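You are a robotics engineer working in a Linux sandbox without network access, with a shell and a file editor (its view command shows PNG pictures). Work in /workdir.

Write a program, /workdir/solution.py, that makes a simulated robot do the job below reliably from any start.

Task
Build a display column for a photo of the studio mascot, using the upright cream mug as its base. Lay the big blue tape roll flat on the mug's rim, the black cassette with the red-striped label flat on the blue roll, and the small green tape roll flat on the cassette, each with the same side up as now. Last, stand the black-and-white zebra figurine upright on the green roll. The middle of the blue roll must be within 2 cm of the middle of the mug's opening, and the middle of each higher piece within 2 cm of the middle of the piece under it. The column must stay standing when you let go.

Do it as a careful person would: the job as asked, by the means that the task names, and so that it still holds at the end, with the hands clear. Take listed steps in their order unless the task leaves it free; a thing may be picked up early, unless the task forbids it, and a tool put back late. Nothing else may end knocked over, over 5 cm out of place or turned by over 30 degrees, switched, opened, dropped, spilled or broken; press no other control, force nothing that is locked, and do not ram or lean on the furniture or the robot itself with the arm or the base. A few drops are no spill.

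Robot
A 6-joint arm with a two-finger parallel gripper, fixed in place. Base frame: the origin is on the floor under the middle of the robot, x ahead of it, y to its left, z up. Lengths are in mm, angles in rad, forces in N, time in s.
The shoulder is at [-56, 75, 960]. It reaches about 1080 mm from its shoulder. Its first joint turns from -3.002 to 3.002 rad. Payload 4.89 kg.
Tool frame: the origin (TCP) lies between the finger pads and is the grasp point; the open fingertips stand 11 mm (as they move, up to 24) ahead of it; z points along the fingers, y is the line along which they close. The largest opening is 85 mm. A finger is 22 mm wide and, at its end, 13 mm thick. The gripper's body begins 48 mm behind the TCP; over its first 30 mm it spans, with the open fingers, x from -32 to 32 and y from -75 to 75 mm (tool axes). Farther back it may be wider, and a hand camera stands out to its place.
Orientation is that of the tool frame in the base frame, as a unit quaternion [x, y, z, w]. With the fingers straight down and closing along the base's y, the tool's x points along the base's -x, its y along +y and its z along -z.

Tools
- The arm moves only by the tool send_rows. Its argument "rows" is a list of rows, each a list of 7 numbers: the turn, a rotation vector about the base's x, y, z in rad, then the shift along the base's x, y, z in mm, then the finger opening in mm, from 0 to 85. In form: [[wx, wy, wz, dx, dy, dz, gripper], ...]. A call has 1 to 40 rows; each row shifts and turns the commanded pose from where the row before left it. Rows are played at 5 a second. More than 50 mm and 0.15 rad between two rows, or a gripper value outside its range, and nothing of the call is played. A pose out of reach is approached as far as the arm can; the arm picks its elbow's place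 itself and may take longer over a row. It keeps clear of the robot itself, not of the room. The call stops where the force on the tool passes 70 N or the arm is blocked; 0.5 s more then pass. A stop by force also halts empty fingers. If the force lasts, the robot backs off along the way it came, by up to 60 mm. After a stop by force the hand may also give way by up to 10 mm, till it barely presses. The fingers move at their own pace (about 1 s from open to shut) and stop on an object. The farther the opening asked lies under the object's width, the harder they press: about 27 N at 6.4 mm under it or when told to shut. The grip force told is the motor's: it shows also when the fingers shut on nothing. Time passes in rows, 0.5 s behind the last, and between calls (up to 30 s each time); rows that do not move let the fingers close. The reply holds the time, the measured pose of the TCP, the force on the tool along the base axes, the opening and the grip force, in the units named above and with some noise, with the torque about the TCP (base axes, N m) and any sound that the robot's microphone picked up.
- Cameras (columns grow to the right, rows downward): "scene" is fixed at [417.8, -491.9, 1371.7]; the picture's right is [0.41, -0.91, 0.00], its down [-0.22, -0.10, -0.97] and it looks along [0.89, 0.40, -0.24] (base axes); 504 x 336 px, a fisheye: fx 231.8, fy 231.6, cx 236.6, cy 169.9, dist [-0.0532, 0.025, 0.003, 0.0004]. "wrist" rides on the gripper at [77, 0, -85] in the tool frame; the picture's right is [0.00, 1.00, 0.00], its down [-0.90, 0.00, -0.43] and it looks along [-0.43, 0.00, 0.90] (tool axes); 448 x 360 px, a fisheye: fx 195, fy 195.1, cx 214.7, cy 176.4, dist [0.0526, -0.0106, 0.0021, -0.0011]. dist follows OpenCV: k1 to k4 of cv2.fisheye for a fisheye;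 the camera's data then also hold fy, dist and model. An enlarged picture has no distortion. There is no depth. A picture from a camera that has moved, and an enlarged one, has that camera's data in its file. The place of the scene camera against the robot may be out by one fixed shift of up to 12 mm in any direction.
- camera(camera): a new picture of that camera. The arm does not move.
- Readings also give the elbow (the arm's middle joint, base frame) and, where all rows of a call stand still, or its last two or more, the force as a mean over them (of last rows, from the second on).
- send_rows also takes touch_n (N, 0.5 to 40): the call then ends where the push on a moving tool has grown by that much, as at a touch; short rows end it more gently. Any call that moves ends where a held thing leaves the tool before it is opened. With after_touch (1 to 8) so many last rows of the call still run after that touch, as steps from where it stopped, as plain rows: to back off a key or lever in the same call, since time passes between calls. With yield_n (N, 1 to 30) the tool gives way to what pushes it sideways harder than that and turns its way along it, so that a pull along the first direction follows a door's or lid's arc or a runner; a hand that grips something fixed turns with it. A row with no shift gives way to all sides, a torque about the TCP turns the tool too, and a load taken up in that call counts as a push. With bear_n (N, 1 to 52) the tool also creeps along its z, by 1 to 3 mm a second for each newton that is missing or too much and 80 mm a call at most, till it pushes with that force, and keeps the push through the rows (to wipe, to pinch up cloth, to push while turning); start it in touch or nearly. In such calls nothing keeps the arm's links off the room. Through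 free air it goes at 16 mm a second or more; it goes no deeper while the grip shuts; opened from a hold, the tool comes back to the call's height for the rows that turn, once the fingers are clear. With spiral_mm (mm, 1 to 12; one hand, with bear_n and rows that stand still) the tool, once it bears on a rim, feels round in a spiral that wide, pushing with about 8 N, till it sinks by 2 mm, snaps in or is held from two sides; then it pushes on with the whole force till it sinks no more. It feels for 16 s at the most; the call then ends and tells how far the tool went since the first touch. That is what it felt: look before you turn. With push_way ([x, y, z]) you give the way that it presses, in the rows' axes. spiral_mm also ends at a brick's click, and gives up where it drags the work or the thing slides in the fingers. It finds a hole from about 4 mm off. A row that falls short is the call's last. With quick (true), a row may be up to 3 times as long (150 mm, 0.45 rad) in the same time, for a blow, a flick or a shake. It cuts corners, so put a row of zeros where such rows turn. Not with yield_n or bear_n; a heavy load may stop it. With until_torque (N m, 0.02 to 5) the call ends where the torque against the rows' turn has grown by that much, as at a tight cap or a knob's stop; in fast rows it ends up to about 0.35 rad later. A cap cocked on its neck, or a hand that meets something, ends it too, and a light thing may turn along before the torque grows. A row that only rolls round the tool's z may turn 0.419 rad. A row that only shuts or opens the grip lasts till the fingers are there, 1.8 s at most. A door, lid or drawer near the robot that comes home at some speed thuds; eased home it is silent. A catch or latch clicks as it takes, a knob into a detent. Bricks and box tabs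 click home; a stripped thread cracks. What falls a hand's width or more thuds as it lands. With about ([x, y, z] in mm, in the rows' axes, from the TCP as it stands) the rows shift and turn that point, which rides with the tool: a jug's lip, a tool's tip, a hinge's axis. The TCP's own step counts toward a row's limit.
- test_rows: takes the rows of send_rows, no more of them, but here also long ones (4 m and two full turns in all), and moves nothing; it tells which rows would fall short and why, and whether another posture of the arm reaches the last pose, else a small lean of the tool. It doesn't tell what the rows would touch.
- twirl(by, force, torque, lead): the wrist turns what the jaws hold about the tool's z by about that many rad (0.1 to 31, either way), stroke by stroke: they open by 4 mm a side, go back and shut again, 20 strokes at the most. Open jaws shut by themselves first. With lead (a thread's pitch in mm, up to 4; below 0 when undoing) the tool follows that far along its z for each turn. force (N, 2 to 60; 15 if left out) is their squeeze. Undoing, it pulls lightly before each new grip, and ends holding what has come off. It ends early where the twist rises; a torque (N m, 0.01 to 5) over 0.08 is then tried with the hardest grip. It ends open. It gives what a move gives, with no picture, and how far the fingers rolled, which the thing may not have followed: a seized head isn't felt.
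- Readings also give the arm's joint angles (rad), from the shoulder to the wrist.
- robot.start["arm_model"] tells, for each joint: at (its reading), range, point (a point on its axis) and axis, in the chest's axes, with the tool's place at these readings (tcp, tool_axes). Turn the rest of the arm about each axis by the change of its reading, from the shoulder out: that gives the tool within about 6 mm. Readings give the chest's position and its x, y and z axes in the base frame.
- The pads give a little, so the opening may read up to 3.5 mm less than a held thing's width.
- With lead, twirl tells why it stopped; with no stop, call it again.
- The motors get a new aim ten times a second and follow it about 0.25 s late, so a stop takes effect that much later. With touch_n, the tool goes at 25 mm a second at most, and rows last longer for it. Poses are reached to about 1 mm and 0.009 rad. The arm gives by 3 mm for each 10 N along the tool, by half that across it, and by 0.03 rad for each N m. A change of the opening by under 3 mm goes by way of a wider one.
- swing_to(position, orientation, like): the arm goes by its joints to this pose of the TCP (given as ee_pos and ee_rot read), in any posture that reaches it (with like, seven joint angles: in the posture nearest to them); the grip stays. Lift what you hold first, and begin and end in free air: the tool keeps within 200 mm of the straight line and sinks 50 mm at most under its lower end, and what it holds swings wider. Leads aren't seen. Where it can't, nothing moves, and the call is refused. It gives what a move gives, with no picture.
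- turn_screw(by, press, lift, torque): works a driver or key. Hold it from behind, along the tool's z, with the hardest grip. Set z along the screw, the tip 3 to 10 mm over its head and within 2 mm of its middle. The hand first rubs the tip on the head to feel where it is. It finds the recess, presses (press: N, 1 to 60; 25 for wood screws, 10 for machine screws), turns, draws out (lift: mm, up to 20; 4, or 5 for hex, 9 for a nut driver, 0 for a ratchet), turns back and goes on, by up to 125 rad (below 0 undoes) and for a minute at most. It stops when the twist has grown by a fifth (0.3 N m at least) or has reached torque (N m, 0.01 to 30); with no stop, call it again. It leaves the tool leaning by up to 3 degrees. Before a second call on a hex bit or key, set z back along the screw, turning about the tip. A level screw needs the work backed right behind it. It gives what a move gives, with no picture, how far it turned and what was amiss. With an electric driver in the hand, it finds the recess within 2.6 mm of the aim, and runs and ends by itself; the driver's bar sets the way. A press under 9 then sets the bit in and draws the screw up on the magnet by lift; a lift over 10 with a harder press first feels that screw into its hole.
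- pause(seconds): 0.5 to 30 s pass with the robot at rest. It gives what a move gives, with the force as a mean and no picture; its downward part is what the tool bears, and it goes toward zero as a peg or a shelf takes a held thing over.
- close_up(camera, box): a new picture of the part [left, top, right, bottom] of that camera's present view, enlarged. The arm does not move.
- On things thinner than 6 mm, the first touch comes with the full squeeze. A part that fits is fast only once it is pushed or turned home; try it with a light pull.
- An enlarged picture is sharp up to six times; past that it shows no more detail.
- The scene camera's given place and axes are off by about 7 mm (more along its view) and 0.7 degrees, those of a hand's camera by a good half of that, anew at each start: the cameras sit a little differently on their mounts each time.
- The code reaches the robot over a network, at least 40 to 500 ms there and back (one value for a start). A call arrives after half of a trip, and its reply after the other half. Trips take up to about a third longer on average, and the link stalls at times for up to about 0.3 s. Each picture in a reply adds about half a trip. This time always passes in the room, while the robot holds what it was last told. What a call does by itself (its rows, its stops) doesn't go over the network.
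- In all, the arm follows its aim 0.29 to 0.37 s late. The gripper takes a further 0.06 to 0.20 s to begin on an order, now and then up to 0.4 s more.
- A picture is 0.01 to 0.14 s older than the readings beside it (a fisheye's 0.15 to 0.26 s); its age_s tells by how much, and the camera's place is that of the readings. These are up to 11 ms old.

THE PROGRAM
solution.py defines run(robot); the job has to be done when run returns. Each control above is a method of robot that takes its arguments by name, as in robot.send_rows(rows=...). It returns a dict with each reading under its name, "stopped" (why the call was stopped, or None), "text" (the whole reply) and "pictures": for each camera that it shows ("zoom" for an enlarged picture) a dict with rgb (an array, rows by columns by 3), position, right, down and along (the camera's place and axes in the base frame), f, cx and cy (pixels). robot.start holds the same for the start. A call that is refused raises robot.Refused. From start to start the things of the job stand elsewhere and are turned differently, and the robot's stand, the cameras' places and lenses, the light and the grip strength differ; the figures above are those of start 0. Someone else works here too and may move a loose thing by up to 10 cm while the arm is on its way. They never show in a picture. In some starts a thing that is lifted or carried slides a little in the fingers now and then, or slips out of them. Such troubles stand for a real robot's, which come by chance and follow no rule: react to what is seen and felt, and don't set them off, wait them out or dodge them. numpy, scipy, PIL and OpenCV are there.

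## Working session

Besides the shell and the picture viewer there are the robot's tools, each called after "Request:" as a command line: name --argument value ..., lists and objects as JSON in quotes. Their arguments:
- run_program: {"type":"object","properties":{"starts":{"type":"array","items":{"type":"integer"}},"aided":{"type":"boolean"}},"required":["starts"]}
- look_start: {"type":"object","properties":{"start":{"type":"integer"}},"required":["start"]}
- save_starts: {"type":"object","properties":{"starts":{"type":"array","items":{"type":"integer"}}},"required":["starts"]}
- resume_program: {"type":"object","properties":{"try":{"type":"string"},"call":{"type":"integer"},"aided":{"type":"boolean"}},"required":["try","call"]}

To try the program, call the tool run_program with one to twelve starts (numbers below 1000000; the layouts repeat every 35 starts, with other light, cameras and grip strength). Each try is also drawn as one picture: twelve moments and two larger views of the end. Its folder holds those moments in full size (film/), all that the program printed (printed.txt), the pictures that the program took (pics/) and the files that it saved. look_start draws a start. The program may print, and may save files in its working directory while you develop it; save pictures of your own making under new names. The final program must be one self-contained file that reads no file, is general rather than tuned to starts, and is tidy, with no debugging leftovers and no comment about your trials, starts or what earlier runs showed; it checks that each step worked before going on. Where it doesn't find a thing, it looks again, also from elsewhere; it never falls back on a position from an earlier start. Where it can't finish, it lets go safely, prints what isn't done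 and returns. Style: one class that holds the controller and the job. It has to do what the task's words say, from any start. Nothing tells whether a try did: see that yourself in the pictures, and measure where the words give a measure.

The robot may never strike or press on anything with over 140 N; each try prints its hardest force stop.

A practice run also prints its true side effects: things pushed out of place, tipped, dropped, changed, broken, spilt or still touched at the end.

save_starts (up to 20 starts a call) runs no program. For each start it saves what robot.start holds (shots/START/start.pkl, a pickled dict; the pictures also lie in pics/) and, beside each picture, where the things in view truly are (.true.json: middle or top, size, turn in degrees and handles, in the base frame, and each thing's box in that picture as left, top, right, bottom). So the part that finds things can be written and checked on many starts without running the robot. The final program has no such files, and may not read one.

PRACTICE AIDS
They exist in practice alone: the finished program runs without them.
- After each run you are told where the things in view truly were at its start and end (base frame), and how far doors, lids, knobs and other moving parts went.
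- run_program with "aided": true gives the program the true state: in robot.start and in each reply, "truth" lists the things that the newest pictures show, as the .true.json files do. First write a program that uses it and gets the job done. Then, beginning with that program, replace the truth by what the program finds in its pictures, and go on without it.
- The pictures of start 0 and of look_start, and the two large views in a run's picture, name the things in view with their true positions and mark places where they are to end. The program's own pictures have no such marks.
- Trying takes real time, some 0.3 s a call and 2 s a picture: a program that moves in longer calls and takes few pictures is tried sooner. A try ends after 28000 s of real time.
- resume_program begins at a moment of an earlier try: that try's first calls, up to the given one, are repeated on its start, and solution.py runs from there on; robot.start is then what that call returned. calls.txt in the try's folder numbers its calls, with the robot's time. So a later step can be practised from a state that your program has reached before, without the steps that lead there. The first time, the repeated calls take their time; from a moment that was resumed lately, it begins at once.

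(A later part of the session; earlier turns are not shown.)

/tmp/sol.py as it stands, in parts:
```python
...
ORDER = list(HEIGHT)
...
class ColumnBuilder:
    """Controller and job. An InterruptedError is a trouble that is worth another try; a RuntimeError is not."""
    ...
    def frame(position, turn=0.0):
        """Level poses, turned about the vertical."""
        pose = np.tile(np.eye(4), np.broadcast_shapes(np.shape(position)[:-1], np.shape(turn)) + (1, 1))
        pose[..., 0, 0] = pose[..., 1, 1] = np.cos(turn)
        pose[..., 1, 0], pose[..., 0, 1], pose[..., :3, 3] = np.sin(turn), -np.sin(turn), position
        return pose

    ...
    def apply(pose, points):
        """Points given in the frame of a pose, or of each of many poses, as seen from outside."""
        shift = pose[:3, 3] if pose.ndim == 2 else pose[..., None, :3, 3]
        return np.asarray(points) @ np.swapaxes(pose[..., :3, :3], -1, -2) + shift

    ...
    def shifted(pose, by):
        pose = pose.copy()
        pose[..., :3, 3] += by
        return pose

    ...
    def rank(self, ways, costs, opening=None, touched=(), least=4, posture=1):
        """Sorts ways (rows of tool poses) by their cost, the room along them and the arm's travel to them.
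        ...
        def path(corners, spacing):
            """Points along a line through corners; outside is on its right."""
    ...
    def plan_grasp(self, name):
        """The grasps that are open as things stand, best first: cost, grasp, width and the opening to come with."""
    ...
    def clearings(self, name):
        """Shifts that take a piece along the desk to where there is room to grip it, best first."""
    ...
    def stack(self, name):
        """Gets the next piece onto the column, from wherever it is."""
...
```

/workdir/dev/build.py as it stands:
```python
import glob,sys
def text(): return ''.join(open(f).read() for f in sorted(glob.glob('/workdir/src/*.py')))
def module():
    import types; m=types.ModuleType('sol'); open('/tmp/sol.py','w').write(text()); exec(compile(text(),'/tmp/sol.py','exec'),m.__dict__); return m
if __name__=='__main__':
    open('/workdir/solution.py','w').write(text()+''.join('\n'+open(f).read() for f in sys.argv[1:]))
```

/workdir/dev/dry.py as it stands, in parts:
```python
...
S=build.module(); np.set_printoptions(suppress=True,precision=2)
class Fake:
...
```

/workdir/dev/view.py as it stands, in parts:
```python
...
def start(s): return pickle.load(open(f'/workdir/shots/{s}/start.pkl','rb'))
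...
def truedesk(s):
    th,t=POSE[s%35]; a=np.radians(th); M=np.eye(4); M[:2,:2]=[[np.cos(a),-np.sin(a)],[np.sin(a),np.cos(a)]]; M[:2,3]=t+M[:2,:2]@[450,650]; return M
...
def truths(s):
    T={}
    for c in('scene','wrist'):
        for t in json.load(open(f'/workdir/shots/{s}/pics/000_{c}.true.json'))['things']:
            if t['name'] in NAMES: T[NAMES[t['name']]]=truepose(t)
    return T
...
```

```bash
cd /workdir/dev && cat dry.py mc.py view.py; ls ../runs | tail -20
```

```text
import sys,time,types; sys.path.insert(0,'/workdir/dev')
from view import *; import build
S=build.module(); np.set_printoptions(suppress=True,precision=2)
class Fake:
    Refused=KeyError
    def __init__(s,st): s.start=st; s.t=0; s.calls=0; s.low=99
    def put(s,P,post,op):
        j=s.b.inverse(P,post)[0]
        return {'ee_pos':P[:3,3],'ee_rot':Rot.from_matrix(P[:3,:3]).as_quat(),'joint angles':np.insert(j,2,0),'opening':op,'stopped':None,'text':'','wrist_force':[0,0,0]}
    def send_rows(s,rows,**k):
        b=s.b; P=b.tool(); s.t+=len(rows)/5+.7; s.calls+=1
        for r in rows:
            assert np.linalg.norm(r[3:6])<=50 and np.linalg.norm(r[:3])<=.15,r
            P[:3,:3]=Rot.from_rotvec(r[:3]).as_matrix()@P[:3,:3]; P[:3,3]+=r[3:6]; s.top=max(getattr(s,'top',0),P[2,3])
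        x=s.put(P,np.sign(b.joints()[4]),max(b.grip,s.w))
        if k.get('touch_n')==2.5 and b.held: x=s.put(b.shifted(b.tool(),-4*S.UP),np.sign(b.joints()[4]),max(b.grip,s.w)); x['stopped']='touch'
        return x
    def swing_to(s,position,orientation,like):
        P=np.eye(4); P[:3,:3]=Rot.from_quat(orientation).as_matrix(); P[:3,3]=position; return s.put(P,np.sign(like[5]),s.b.grip)
def dry(s,move=None):
    R=Fake(start(s)); b=S.ColumnBuilder(R); R.b=b; R.w=0; D=truedesk(s); T=truths(s%35); T['zebra']=D@b.frame([328,-1077,1013],np.radians(68)); T.setdefault('green roll',D@b.frame([350,-250,800]))
    if move: move(b,D,T)
    log=[]
    def find_desk(): b.send(b.forward(b.joint_line(b.joints(),b.inverse(b.lookout(np.arctan2(*(T['blue roll'][:3,3]-b.base)[1::-1])))[0],36))[0]); b.desk=D
    def scan(names,spots):
        inside=lambda n:np.linalg.norm(spots-T[n][:3,3],axis=1).min()<29
        if 'zebra' in names: log.append('scan%d'%np.linalg.norm((b.tool()@b.mount-T['zebra'])[:3,3]))
        return [(n,(T[n],.9,99)) for n in names if inside(n)]
    b.look_about=lambda n:None; b.find_desk=find_desk; b.scan=scan; b.observe=lambda *a:True; b.check_hold=b.column_stayed=lambda **k:True; b.fit=lambda n,p,pose,*a,**k:(pose,1,99)
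    def approach(n,_f=b.approach):
        g,w=_f(n); R.w=w; z=g[:3,2]
        log.append('%s t%.0f'%(n[:4],np.degrees(np.arccos(-z[2])))+(' w%d h%.0f d%.0f'%(w,np.degrees(np.arctan2(-g[0,1],g[1,1])),b.tip_length(44)+(g[:3,3]-[0,0,16])@z) if n=='zebra' else '')); return g,w
    def route(*a,_f=b.route):
        r=_f(*a)
        if r is None: log.append('NOROUTE')
        return r
    def pull(n,_f=b.pull_out): R.w=0; log.append('pull'); return _f(n)
    def turn(_f=b.turn_over): log.append('turn'); _f(); log.append('t%.0f'%np.degrees(np.arccos(-b.held[1][2,2])))
    def carry(seats,_f=b.carry_beside):
        f=lambda:(np.linalg.inv(D)@b.tool()@b.held[1])[:3,3].round().astype(int)
        a=f(); R.top=0; _f(seats)
        if b.held[0]!='zebra': log.append('%s>%s top%d col%s'%(a[:2],f()[:2],R.top,(np.linalg.inv(D)@seats[0])[:2,3].round().astype(int) if b.held[0]=='blue roll' else ''))
    b.carry_beside=carry
    b.turn_over=turn; b.approach=approach; b.route=route; b.pull_out=pull
    S.print=lambda x:log.append(x[:60]) if 'Not done' not in x else 0
    t=time.time(); b.work(); print(s,*log,'sim%d cpu%d'%(R.t,time.time()-t),sep=' | ',flush=True); return b
if __name__=='__main__':
    for s in map(int,sys.argv[1:]): dry(s)
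"""Dry runs with one thing moved at random. usage: mc.py NAME SEED0 COUNT"""
import sys; sys.path.insert(0,'/workdir/dev')
from dry import *
import dry as DR
GOOD=[s for s in range(35) if s not in(1,2,6,8,13,22,29)]
def homes():
    try: return pickle.load(open('/tmp/homes.pkl','rb'))
    except: pass
    H={}
    for d in sorted(glob.glob('/workdir/runs/0*/log.pkl')):
        s=int(d.split('start')[1].split('/')[0])%35
        try: recs=pickle.load(open(d,'rb'))[1]
        except: continue
        for r in recs[:8]:
            if 'truth' in r and not r.get('held') and len(r.get('column',[0,0]))==1 and 'green roll' in r['truth']: H.setdefault(s,truepose(r['truth']['green roll']))
    pickle.dump(H,open('/tmp/homes.pkl','wb')); return H
H=homes()
def mover(name,seed):
    def move(b,D,T):
        rng=np.random.default_rng(seed); s=GOOD[seed%28]
        if s in H and 'green roll' not in truths(s): T['green roll']=H[s]
        b.desk=D; b.places={n:T[n] for n in S.ORDER[:4]}
        for _ in range(500):
            a=rng.uniform(0,7); P=b.shifted(T[name],rng.uniform(40,100)*np.array([np.cos(a),np.sin(a),0]))
            pts=b.apply(P,b.outline(name,levels=(-.8,0,1))); L=b.apply(np.linalg.inv(D),pts)
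            others=[o for n in S.ORDER[:4] if n!=name for o in b.prisms(S.SOLIDS[n][:1],T[n])]+b.obstacles(['desk',*S.ORDER])
            if b.gap(pts[None],0,others,20)[0]>10 and L[:,0].min()>5 and L[:,1].max()<-5: break
        else: P=T[name]
        print(seed,name,(np.linalg.inv(D)@T[name])[:2,3].round(),'>',(np.linalg.inv(D)@P)[:2,3].round(),end=' ')
        T[name]=P; b.desk=None; b.places={}; b.carry_beside0=1
    return move
if __name__=='__main__':
    name=[n for n in S.ORDER if n.startswith(sys.argv[1])][0]
    for seed in range(int(sys.argv[2]),int(sys.argv[2])+int(sys.argv[3])): dry(GOOD[seed%28],mover(name,seed))
import numpy as np, pickle, cv2, sys
from scipy.spatial.transform import Rotation as Rot
sys.path.insert(0,'/workdir/dev')
from explib import proj
def load(run): return pickle.load(open(f'/workdir/runs/{run}/log.pkl','rb'))
def rect(c,O,U,V,ur,vr,s=2.5,grid=20):
    u=np.arange(ur[0],ur[1],1/s); v=np.arange(vr[0],vr[1],1/s)
    uu,vv=np.meshgrid(u,v); P=np.array(O,float)+uu[...,None]*np.array(U,float)+vv[...,None]*np.array(V,float)
    q=proj(c,P).astype(np.float32)
    im=cv2.remap(c['rgb'][...,::-1].copy(),q[...,0],q[...,1],cv2.INTER_CUBIC)
    if grid:
        ov=im.copy()
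        for a in range(int(np.ceil(ur[0]/grid))*grid,int(ur[1]),grid):
            X=int((a-ur[0])*s); cv2.line(ov,(X,0),(X,im.shape[0]),(0,255,0),1)
        for a in range(int(np.ceil(vr[0]/grid))*grid,int(vr[1]),grid):
            Y=int((a-vr[0])*s); cv2.line(ov,(0,Y),(im.shape[1],Y),(0,255,0),1)
        im=cv2.addWeighted(im,0.75,ov,0.25,0)
        for a in range(int(np.ceil(ur[0]/grid/2))*grid*2,int(ur[1]),grid*2): cv2.putText(im,str(a),(int((a-ur[0])*s),12),0,0.4,(0,255,255),1)
        for a in range(int(np.ceil(vr[0]/grid/2))*grid*2,int(vr[1]),grid*2): cv2.putText(im,str(a),(0,int((a-vr[0])*s)),0,0.4,(0,255,255),1)
    return im
def gam(im,g=0.6): return (255*(im/255.)**g).astype(np.uint8)
def sheet(ims,n,path):
    H=max(i.shape[0] for i in ims); W=max(i.shape[1] for i in ims)
    ims=[np.pad(i,((0,H-i.shape[0]),(0,W-i.shape[1]),(0,0))) for i in ims]
    while len(ims)%n: ims.append(np.zeros_like(ims[0]))
    cv2.imwrite(path,np.vstack([np.hstack(ims[i:i+n]) for i in range(0,len(ims),n)]))
def rays(c,uv):
    uv=np.atleast_2d(np.array(uv,float)); x=(uv[:,0]-c['cx'])/c['f']; y=(uv[:,1]-c['cy'])/c.get('fy',c['f'])
    if c.get('model')=='fisheye':
        t=np.hypot(x,y); th=t.copy(); k=c['dist']
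        for i in range(10): th=t/(1+k[0]*th**2+k[1]*th**4+k[2]*th**6+k[3]*th**8)
        d=np.c_[np.sin(th)*x/t,np.sin(th)*y/t,np.cos(th)]
    else: d=np.c_[x,y,np.ones(len(x))]
    d=d@np.array([c['right'],c['down'],c['along']]); return d/np.linalg.norm(d,axis=1)[:,None]
POSE=pickle.load(open('/workdir/pose.pkl','rb'))
def todesk(c,s):
    th,t=POSE[s]; R=Rot.from_euler('z',-th,degrees=True).as_matrix(); c=dict(c)
    c['position']=R@(c['position']-np.r_[t,0])
    for k in('right','down','along'): c[k]=R@c[k]
    return c
def start(s): return pickle.load(open(f'/workdir/shots/{s}/start.pkl','rb'))
def tri(obs):
    A=np.zeros((3,3));b=np.zeros(3)
    for c,uv in obs:
        d=rays(c,uv)[0]; M=np.eye(3)-np.outer(d,d); A+=M; b+=M@c['position']
    P=np.linalg.solve(A,b); return np.round(P),[round(float(np.linalg.norm(proj(c,P)-uv)),1) for c,uv in obs]
import types
def fake(S,st):
    return S.ColumnBuilder(types.SimpleNamespace(start=st))
def truedesk(s):
    th,t=POSE[s%35]; a=np.radians(th); M=np.eye(4); M[:2,:2]=[[np.cos(a),-np.sin(a)],[np.sin(a),np.cos(a)]]; M[:2,3]=t+M[:2,:2]@[450,650]; return M
import json
NAMES={'mug':'mug','masking tape':'blue roll','cassette':'cassette','insulating tape':'green roll','zebra figurine':'zebra'}
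def truepose(t):
    n=NAMES[t['name']]; a=np.radians(t['yaw']); p=np.array(t['centre'],float); p[2]=t['foot_top_z'][0]
    if n=='mug': p[:2]-=19*np.array([np.cos(a),np.sin(a)])
    if n=='zebra': a+=np.pi; p[:2]-=12.5*np.array([np.cos(a),np.sin(a)])
    M=np.eye(4); M[:2,:2]=[[np.cos(a),-np.sin(a)],[np.sin(a),np.cos(a)]]; M[:3,3]=p; return M
def truths(s):
    T={}
    for c in('scene','wrist'):
        for t in json.load(open(f'/workdir/shots/{s}/pics/000_{c}.true.json'))['things']:
            if t['name'] in NAMES: T[NAMES[t['name']]]=truepose(t)
    return T
def draw(b,name,pic,pose,reach=3,im=None,k=1):
    im=cv2.resize(pic['rgb'][...,::-1].copy(),None,fx=k,fy=k,interpolation=cv2.INTER_CUBIC) if im is None else im
    m=b.marks[name][b.showing(b.marks[name],pic,pose)]
    P=lambda u:tuple(int(round(x)) for x in (np.clip(u,-999,3000)+.5)*k-.5)
    for u in b.project(pic,b.apply(pose,m[:,0])): cv2.circle(im,P(u),1,(0,0,255),-1)
    if reach:
        for u in b.lens(pic,b.trace(name,pic,pose,reach)[1]): cv2.circle(im,P(u),1,(0,255,0),-1)
    return im
import glob
def run(tag,S):
    d=sorted(glob.glob(f'/workdir/runs/{tag}*'))[-1]; st,recs=pickle.load(open(d+'/log.pkl','rb')); b=fake(S,st); return b,recs
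def restore(b,r):
    b.reading=r['reading']; b.places=dict(r['places']); b.held=r['held']; b.column=list(r['column']); b.desk=r['desk']; b.mount_error=r['mount_error'].copy(); b.grip=r['grip']; b.width=r.get('width',0)
    return b.prepare(r['pic'])
def rect2(b,p,pose,z,R,s=5,grid=10):
    e=b.eye(p); c=dict(p,position=e[:3,3],right=e[:3,0],down=e[:3,1],along=e[:3,2])
    return rect(c,b.apply(pose,[0,0,z]),pose[:3,0],-pose[:3,1],(-R[0],R[0]),(-R[1],R[1]),s=s,grid=grid)
048_start352
049_start2
050_start361
051_start363
051_start364
051_start365
051_start366
051_start367
051_start368
051_start369
051_start370
051_start371
051_start372
051_start373
051_start374
052_start368
053_start368
054_start368
055_start367
056_start367
```

```bash
cd /workdir && cat src/55_looking.py
```

```text
    # ---- Looking

    def glare(self, target, eyes):
        """How strongly the lamp shines back from a level face at the target into each eye, from 0 to 1."""
        mirrored = (target - self.apply(self.desk, LAMP)) * [1, 1, -1]
        rays = eyes - target
        angle = np.arccos(rays @ mirrored / np.linalg.norm(rays, axis=-1) / np.linalg.norm(mirrored))
        return np.clip(1.5 - angle / 0.35, 0, 1)

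    def view(self, name, points, distances, earlier, slants=(0, 0.2, 0.4)):
        """Takes the camera to where it sees the points well, and otherwise than from the earlier tool poses.
        A slant is the angle between the fingers and the line of sight. What the hand holds stays level."""
        target, tall = points.mean(0), name == "zebra" or np.ptp(points[:, 2]) > 50
        if self.held:
            headings, slants, distances = self.grid(np.arange(24) * np.pi / 12, [-0.1], np.add(distances, 40)).T
            poses = self.frame(0 * UP, headings) @ np.linalg.inv(self.held[1])
        else:
            tilts = (0, 0.3, 0.6, 0.95) if tall else (0, 0.3, 0.6)
            headings, tilts, slants, distances = self.grid(np.arange(18) * np.pi / 9, tilts, slants, distances).T
            poses = self.hand_pose(0 * UP, headings, tilts)
        rays = np.cos(slants)[:, None] * poses[:, :3, 2] - np.sin(slants)[:, None] * poses[:, :3, 0]
        eyes = target - distances[:, None] * rays
        poses[:, :3, 3] = eyes - poses[:, :3, :3] @ self.mount[:3, 3]
        from_plumb = np.arccos(np.clip(-rays[:, 2], -1, 1))
        costs = np.abs(from_plumb - (0.9 if tall else 0.1)) + 1.5 * self.glare(target, eyes) + distances / 400
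        for pose in earlier:
            costs += 1.5 * np.maximum(poses[:, :3, 1] @ pose[:3, 1], 0) ** 2
        numbers, costs = self.rank(poses[:, None], costs, least=14)
        some = points[::len(points) // 12 + 1]
        costs = costs[:60] + [3 * self.hidden(eye, some, (name, "desk"), False).mean() for eye in eyes[numbers[:60]]]
        arrived = self.go_to_any(poses[numbers[costs.argsort()]]) is not None
        earlier.append(self.tool())
        return arrived

    def around(self, pose, reach, step, turns):
        """A pose shifted over a level square grid and turned about the vertical."""
        steps = np.arange(-(reach // step), reach // step + 1) * step
        x, y, turn = self.grid(steps, steps, turns).T
        return self.frame(pose[:3, 3] + np.stack([x, y, 0 * x], -1), turn) @ self.shifted(pose, -pose[:3, 3])

    def turns(self, name, reach=np.pi):
        """The turns at which to look for a thing, up to reach either way."""
        step = TURN_STEP.get(name, 9)
        return np.arange(-(reach // step), reach // step + 1) * step

    def is_good(self, name, fit):
        """Whether a fit is believed. Fewer marks will do for a piece that leans or shows its plain side."""
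        pose, share, count = fit
        least_share, least_count = GOOD_FIT[name]
        plain = name == "cassette" and pose[2, 2] < 0.5
        return share > least_share - 0.12 * self.is_askew(pose) and count > least_count / (1 + plain)

    def sight(self, name, picture, poses, span, freedom, tries=3):
        """Searches for a thing at the poses, and returns a good fit if there is one. The cassette is taken
        to show its plain side only if it has fallen and its label is not seen."""
        sides = [np.eye(4), *UPTURNED[name]] if name == "cassette" and name in self.fallen else [np.eye(4)]
        line_of_sight = (poses.mean(0) - self.eye(picture))[:3, 3]
        for side in sorted(sides, key=lambda side: line_of_sight @ (poses[0] @ side)[:3, 2] > 0):
            fit = self.search(name, picture, poses @ side, span, freedom, tries)
            if self.is_good(name, fit):
                return fit
        return None

    def observe(self, name, reach=14, freedom=ON_TABLE):
        """Measures a thing from where the hand is, if it lies within reach of where it is thought to be.
        Returns the picture in which it was found."""
        pose = self.places[name]
        picture = self.look_closely(self.apply(pose, self.outline(name, reach)))
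        fit = self.sight(name, picture, self.around(pose, reach, 2, self.turns(name, 0.3)), 2, freedom)
        if fit is None:
            return None
        ray = (pose - self.eye(picture))[:3, 3]
        ray /= np.linalg.norm(ray)
        deeper = (fit[0] - pose)[:3, 3] @ ray
        doubtful = abs(ray[2]) < 0.45 and abs(deeper * ray[2]) < 3.8  # a view from the side tells the distance badly
        self.places[name] = self.shifted(fit[0], -deeper * ray * [1, 1, 0]) if doubtful else fit[0]
        return picture

    def spots(self, area):
        """A close grid of points on an area of the furniture, but for where other furniture stands."""
        xs, ys, height = area
        spots = self.apply(self.desk, self.grid(np.arange(*xs, 4), np.arange(*ys, 4), [height]))
        return spots[self.gap((spots + 25 * UP)[:, None], 0, self.obstacles(ORDER), 20) > 15]

    def scan(self, names, spots):
        """Looks for things at all the spots from where the hand is, a patch at a time.
        Returns the names and the good fits, best first."""
        found, local = [], self.apply(np.linalg.inv(self.desk), spots)
        patches = np.unique((local - local.min(0) + 1) // 240, axis=0, return_inverse=True)[1].ravel()
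        for patch in range(patches.max() + 1):
            some = local[patches == patch]
            corners = self.apply(self.desk, self.grid(*zip(some.min(0) - [45, 45, 0], some.max(0) + [45, 45, 90])))
            picture = self.look_closely(corners)
            for name in names:
                poses = self.desk @ self.frame(some[:, None], self.turns(name)).reshape(-1, 4, 4)
                found.append((name, self.sight(name, picture, poses, 3, ON_TABLE, tries=2)))
        return sorted([item for item in found if item[1]], key=lambda item: -self.merit(item[1]))

    def look_about(self, name):
        """Looks, from where the hand is, for a thing that rests a little way from where it was. Returns its pose."""
        areas = [self.spots(area) for area in (FREE_DESK, BOX_TOP, SHELF_TOP)]
        if name != "mug":
            areas.append(self.around(self.seat(name, 0), 40, 4, [0])[:, :3, 3])
        areas = [spots[np.linalg.norm((spots - self.places[name][:3, 3])[:, :2], axis=1) < 119] for spots in areas]
        fits = [fit for spots in areas if len(spots) for _, fit in self.scan([name], spots)]
        return max(fits, key=self.merit)[0] if fits else None

    def survey(self, names, areas):
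        """Yields the names and fits of the things seen to rest on the areas, from one side after another."""
        earlier = []
        for area in areas * 3:
            spots = self.spots(area)
            if self.view(names[0], spots[::97], (380, 460, 650), earlier, (0.2, 0.35)):
                yield from self.scan(names, spots)

    def covered(self, spots):
        """For each spot on the desk: 1 if something paler than the wood is seen on it, -1 if not, 0 if it is hidden."""
        picture = self.look()
        unglared = picture["clear"] * (picture["rgb"].max(2) < 240)
        image = np.dstack([np.log(picture["colour"]) @ np.float32(PALE), unglared])
        pale, clear = self.sample(image, self.project(picture, spots[:, None] + 5 * UP))[:, 0].T
        seen = (clear > 0.99) & ~self.hidden(self.eye(picture)[:3, 3], spots + 5 * UP, ["desk"])
        return seen * np.sign(pale - np.median(pale[seen] if seen.any() else 0) - 0.55)

    def examine(self, name, spot):
        """Looks from three sides for a piece that lies in any way about a spot. Returns the best fit."""
        pictures, earlier = [], []
        for _ in range(3):
            self.view(name, spot + self.grid((-30, 0, 30), (-30, 0, 30), [15]), (220, 270, 340), earlier)
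            pictures.append(self.look_closely(spot + self.grid((-75, 75), (-75, 75), (0, 50))))
        return self.sight_askew(name, pictures, spot)

    def rummage(self, name):
        """Goes to whatever else lies on the desk, and yields the fits of a piece that has fallen there askew."""
        spots, earlier, votes = self.spots(FREE_DESK), [], []
        for _ in range(4):
            self.view(name, spots[::97], (380, 460), earlier, (0.2, 0.35))
            votes.append(self.covered(spots))
        spots = spots[(np.min(votes, 0) == 0) & (np.max(votes, 0) == 1) | (np.sum(votes, 0) > 1)]
        for _ in range(3):
            distances = np.linalg.norm(spots[:, None] - spots[::7], axis=-1)
            if np.sum(distances < 50, 0).max(initial=0) < 20:
                return
            distances = distances[:, np.sum(distances < 50, 0).argmax()]
            yield self.examine(name, spots[distances < 50].mean(0))
            spots = spots[distances > 80]

    def locate(self, name, views=3):
        """Goes where a thing is well seen and measures it; looks farther afield if it has been moved."""
        earlier = []
        for _ in range(views):
            top = self.apply(self.places[name], self.outline(name, levels=(1,)))
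            self.view(name, top, (170, 210, 260, 340), earlier)
            if self.observe(name):
                return True
            pose = self.look_about(name)
            if pose is not None:
                self.places[name] = pose
                return self.locate(name, views - 1)
        return False

    def guesses(self, name):
        """Yields places where a thing may be, the likeliest first. Each is made when the one before was wrong."""
        place = self.places.get(name)
        if place is not None:
            yield place
            if name != "mug" and np.linalg.norm((place - self.seat(name, 0))[:2, 3]) < 200:
                fit = self.examine(name, self.seat(name, 0)[:3, 3])
                if self.is_good(name, fit):
                    yield fit[0]
        areas = [BOX_TOP, BOX_TOP, SHELF_TOP, FREE_DESK] if name == "zebra" else [FREE_DESK]
        yield from (fit[0] for _, fit in self.survey([name], areas))
        if name != "mug":
            yield from (fit[0] for fit in self.rummage(name) if self.is_good(name, fit))

    def read_side(self, name):
        """Looks at a roll from above, several times over, to tell which side up it lies."""
        votes, earlier = 0, []
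        while abs(votes) < 0.4 and len(earlier) < 5 and not self.is_askew(self.places[name]):
            self.view(name, self.apply(self.places[name], self.outline(name)), (170, 210), earlier)
            picture = self.observe(name)
            votes += self.tape_end(name, picture) if picture else 0
        if votes * self.places[name][2, 2] < -0.25:
            self.places[name] = self.places[name] @ UPTURNED[name][0]

    def find(self, name):
        """Measures a thing where it was last seen, or else searches for it."""
        for self.places[name] in self.guesses(name):
            if self.locate(name):
                if name in ROLLS and name in self.fallen:
                    self.read_side(name)
                return
            del self.places[name]
        raise RuntimeError(f"the {name} was not found")

    def find_things(self):
        """Notes where the things on the desk are, so that the hand keeps clear of them."""
        missing = ORDER[:4]
        for name, (pose, share, _) in self.survey(missing, [FREE_DESK]):
            others = [self.places[other] for other in ORDER[:4] if other not in missing]
            taken = any(np.linalg.norm((pose - other)[:3, 3]) < 45 for other in others)
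            if name in missing and (share > 0.8 or not taken):
                self.places[name] = pose
                missing.remove(name)
            if not missing:
                return
        if ORDER[0] in missing or ORDER[1] in missing:
            raise RuntimeError(f"the {missing[0]} was not found")

    def find_desk(self):
        """Draws the hand back and looks round for the blue roll, then for the desk under it."""
        picture = self.prepare(self.robot.start["pictures"]["wrist"])
        towards = self.tool()[:3, 3] - self.base
        for aside in (0, 0, 0.5, -0.5, 1, -1, 1.6, -1.6, 0):
            roll, share, count = self.sight_roll(picture)
            if share > 0.45 and count > 25:
                towards, aside = roll[:3, 3] - self.base, aside / 4
            heading = np.clip(np.arctan2(towards[1], towards[0]) + aside, -1.8, 1.8)
            goal = self.inverse(self.lookout(heading))[0]
            self.send(self.forward(self.joint_line(self.joints(), goal, 36))[0], settle=3)
            picture = self.look()
            roll, share, count = self.sight_roll(picture)
            if share > 0.45 and count > 25:
                desk, share, count = self.sight_desk(picture, roll[:3, 3])
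                if share > 0.6 and count > 34:
                    self.desk = desk
                    return picture
        raise RuntimeError("the desk with the blue roll was not found")

    def calibrate(self):
        """Finds the camera's true seat from views of the blue roll, near and far and from several sides."""
        name, pictures, earlier = "blue roll", [], []
        views = [((330, 380), (0, 0.1)), ((150, 180), (0.4, 0.5)), ((300, 350), (0.4, 0.5)), ((170, 210), (0, 0.1))]
        for distances, slants in views * 3:
            before = self.places[name]
            self.view(name, self.apply(before, self.outline(name, levels=(1,))), distances, earlier[-3:], slants)
            earlier.append(self.tool())
            picture = self.observe(name, 26, LOOSE)
            if picture:
                pictures.append(picture)
                self.places[name] = self.frame([*self.places[name][:2, 3], DESK_TOP])
            else:
                self.find_things()
            if len(pictures) >= 4:
                self.mount_error = np.zeros(6)
                self.places[name] = self.fit(name, pictures[-4:], self.places[name], ON_TABLE, 14, calibrate=True)[0]
                pose, share, _ = self.fit(name, pictures[-4:], self.places[name], ON_TABLE, calibrate=True)
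                if share > 0.8:
                    self.places[name] = pose
                    return
                self.mount_error = np.zeros(6)
        raise RuntimeError("the hand camera's seat could not be measured")
```

```bash
cd /workdir/dev && cat > /tmp/c363.py <<'E'
import sys; sys.path.insert(0,'/workdir/dev')
from dry import *
s=13
R=Fake(start(s)); b=S.ColumnBuilder(R); R.b=b; R.w=0; D=truedesk(s); T=truths(s)
b.desk=D; b.places={n:T[n] for n in ('mug',)}
b.places['blue roll']=b.shifted(T['mug'],95*S.UP); b.places['cassette']=b.shifted(T['mug'],120*S.UP); b.column=S.ORDER[:3]
print('mug',(np.linalg.inv(D)@T['mug'])[:3,3],'base',b.apply(np.linalg.inv(D),b.base))
b.places['green roll']=D@b.frame([387,-87,800])
print('plans',len(b.plan_grasp('green roll')))
c=b.clearings('green roll'); print(len(c),c[:32:4]@D[:3,:3])
hooks,costs=b.hooks('green roll'); print(len(hooks))
back = -hooks[:, :3, 2]
back[back[:, 2] < 0.9] *= [1.2, 1.2, 0.15]
entries = np.stack([b.shifted(hooks, far * back + 8 * S.UP) for far in (60, 30, 3)] + [hooks], 1)
for least,post in ((10,1),(4,-1),(4,1),(1,1),(1,-1),(-5,1),(-5,-1)):
    print(least,post,len(b.rank(entries,costs,0,('green roll','desk'),least,post)[0]))
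E
python3 /tmp/c363.py
```

```text
mug [  81.35 -484.54  800.  ] base [-340.53    0.41  959.9 ]
plans 0
103 [[-197. -153.    0.]
 [-177. -133.    0.]
 [-197. -193.    0.]
 [-277. -193.    0.]
 [-197. -213.    0.]
 [-237. -213.    0.]
 [-157. -213.    0.]
 [-217. -233.    0.]]
6528
10 1 0
4 -1 0
4 1 0
1 1 1
1 -1 0
-5 1 8
-5 -1 0
```

```bash
cd /workdir/dev && python3 build.py && cp ../solution.py /tmp/final_057.py && md5sum ../solution.py
```

```text
2d1c482f27d36737bd629edb334e8a68  ../solution.py
```

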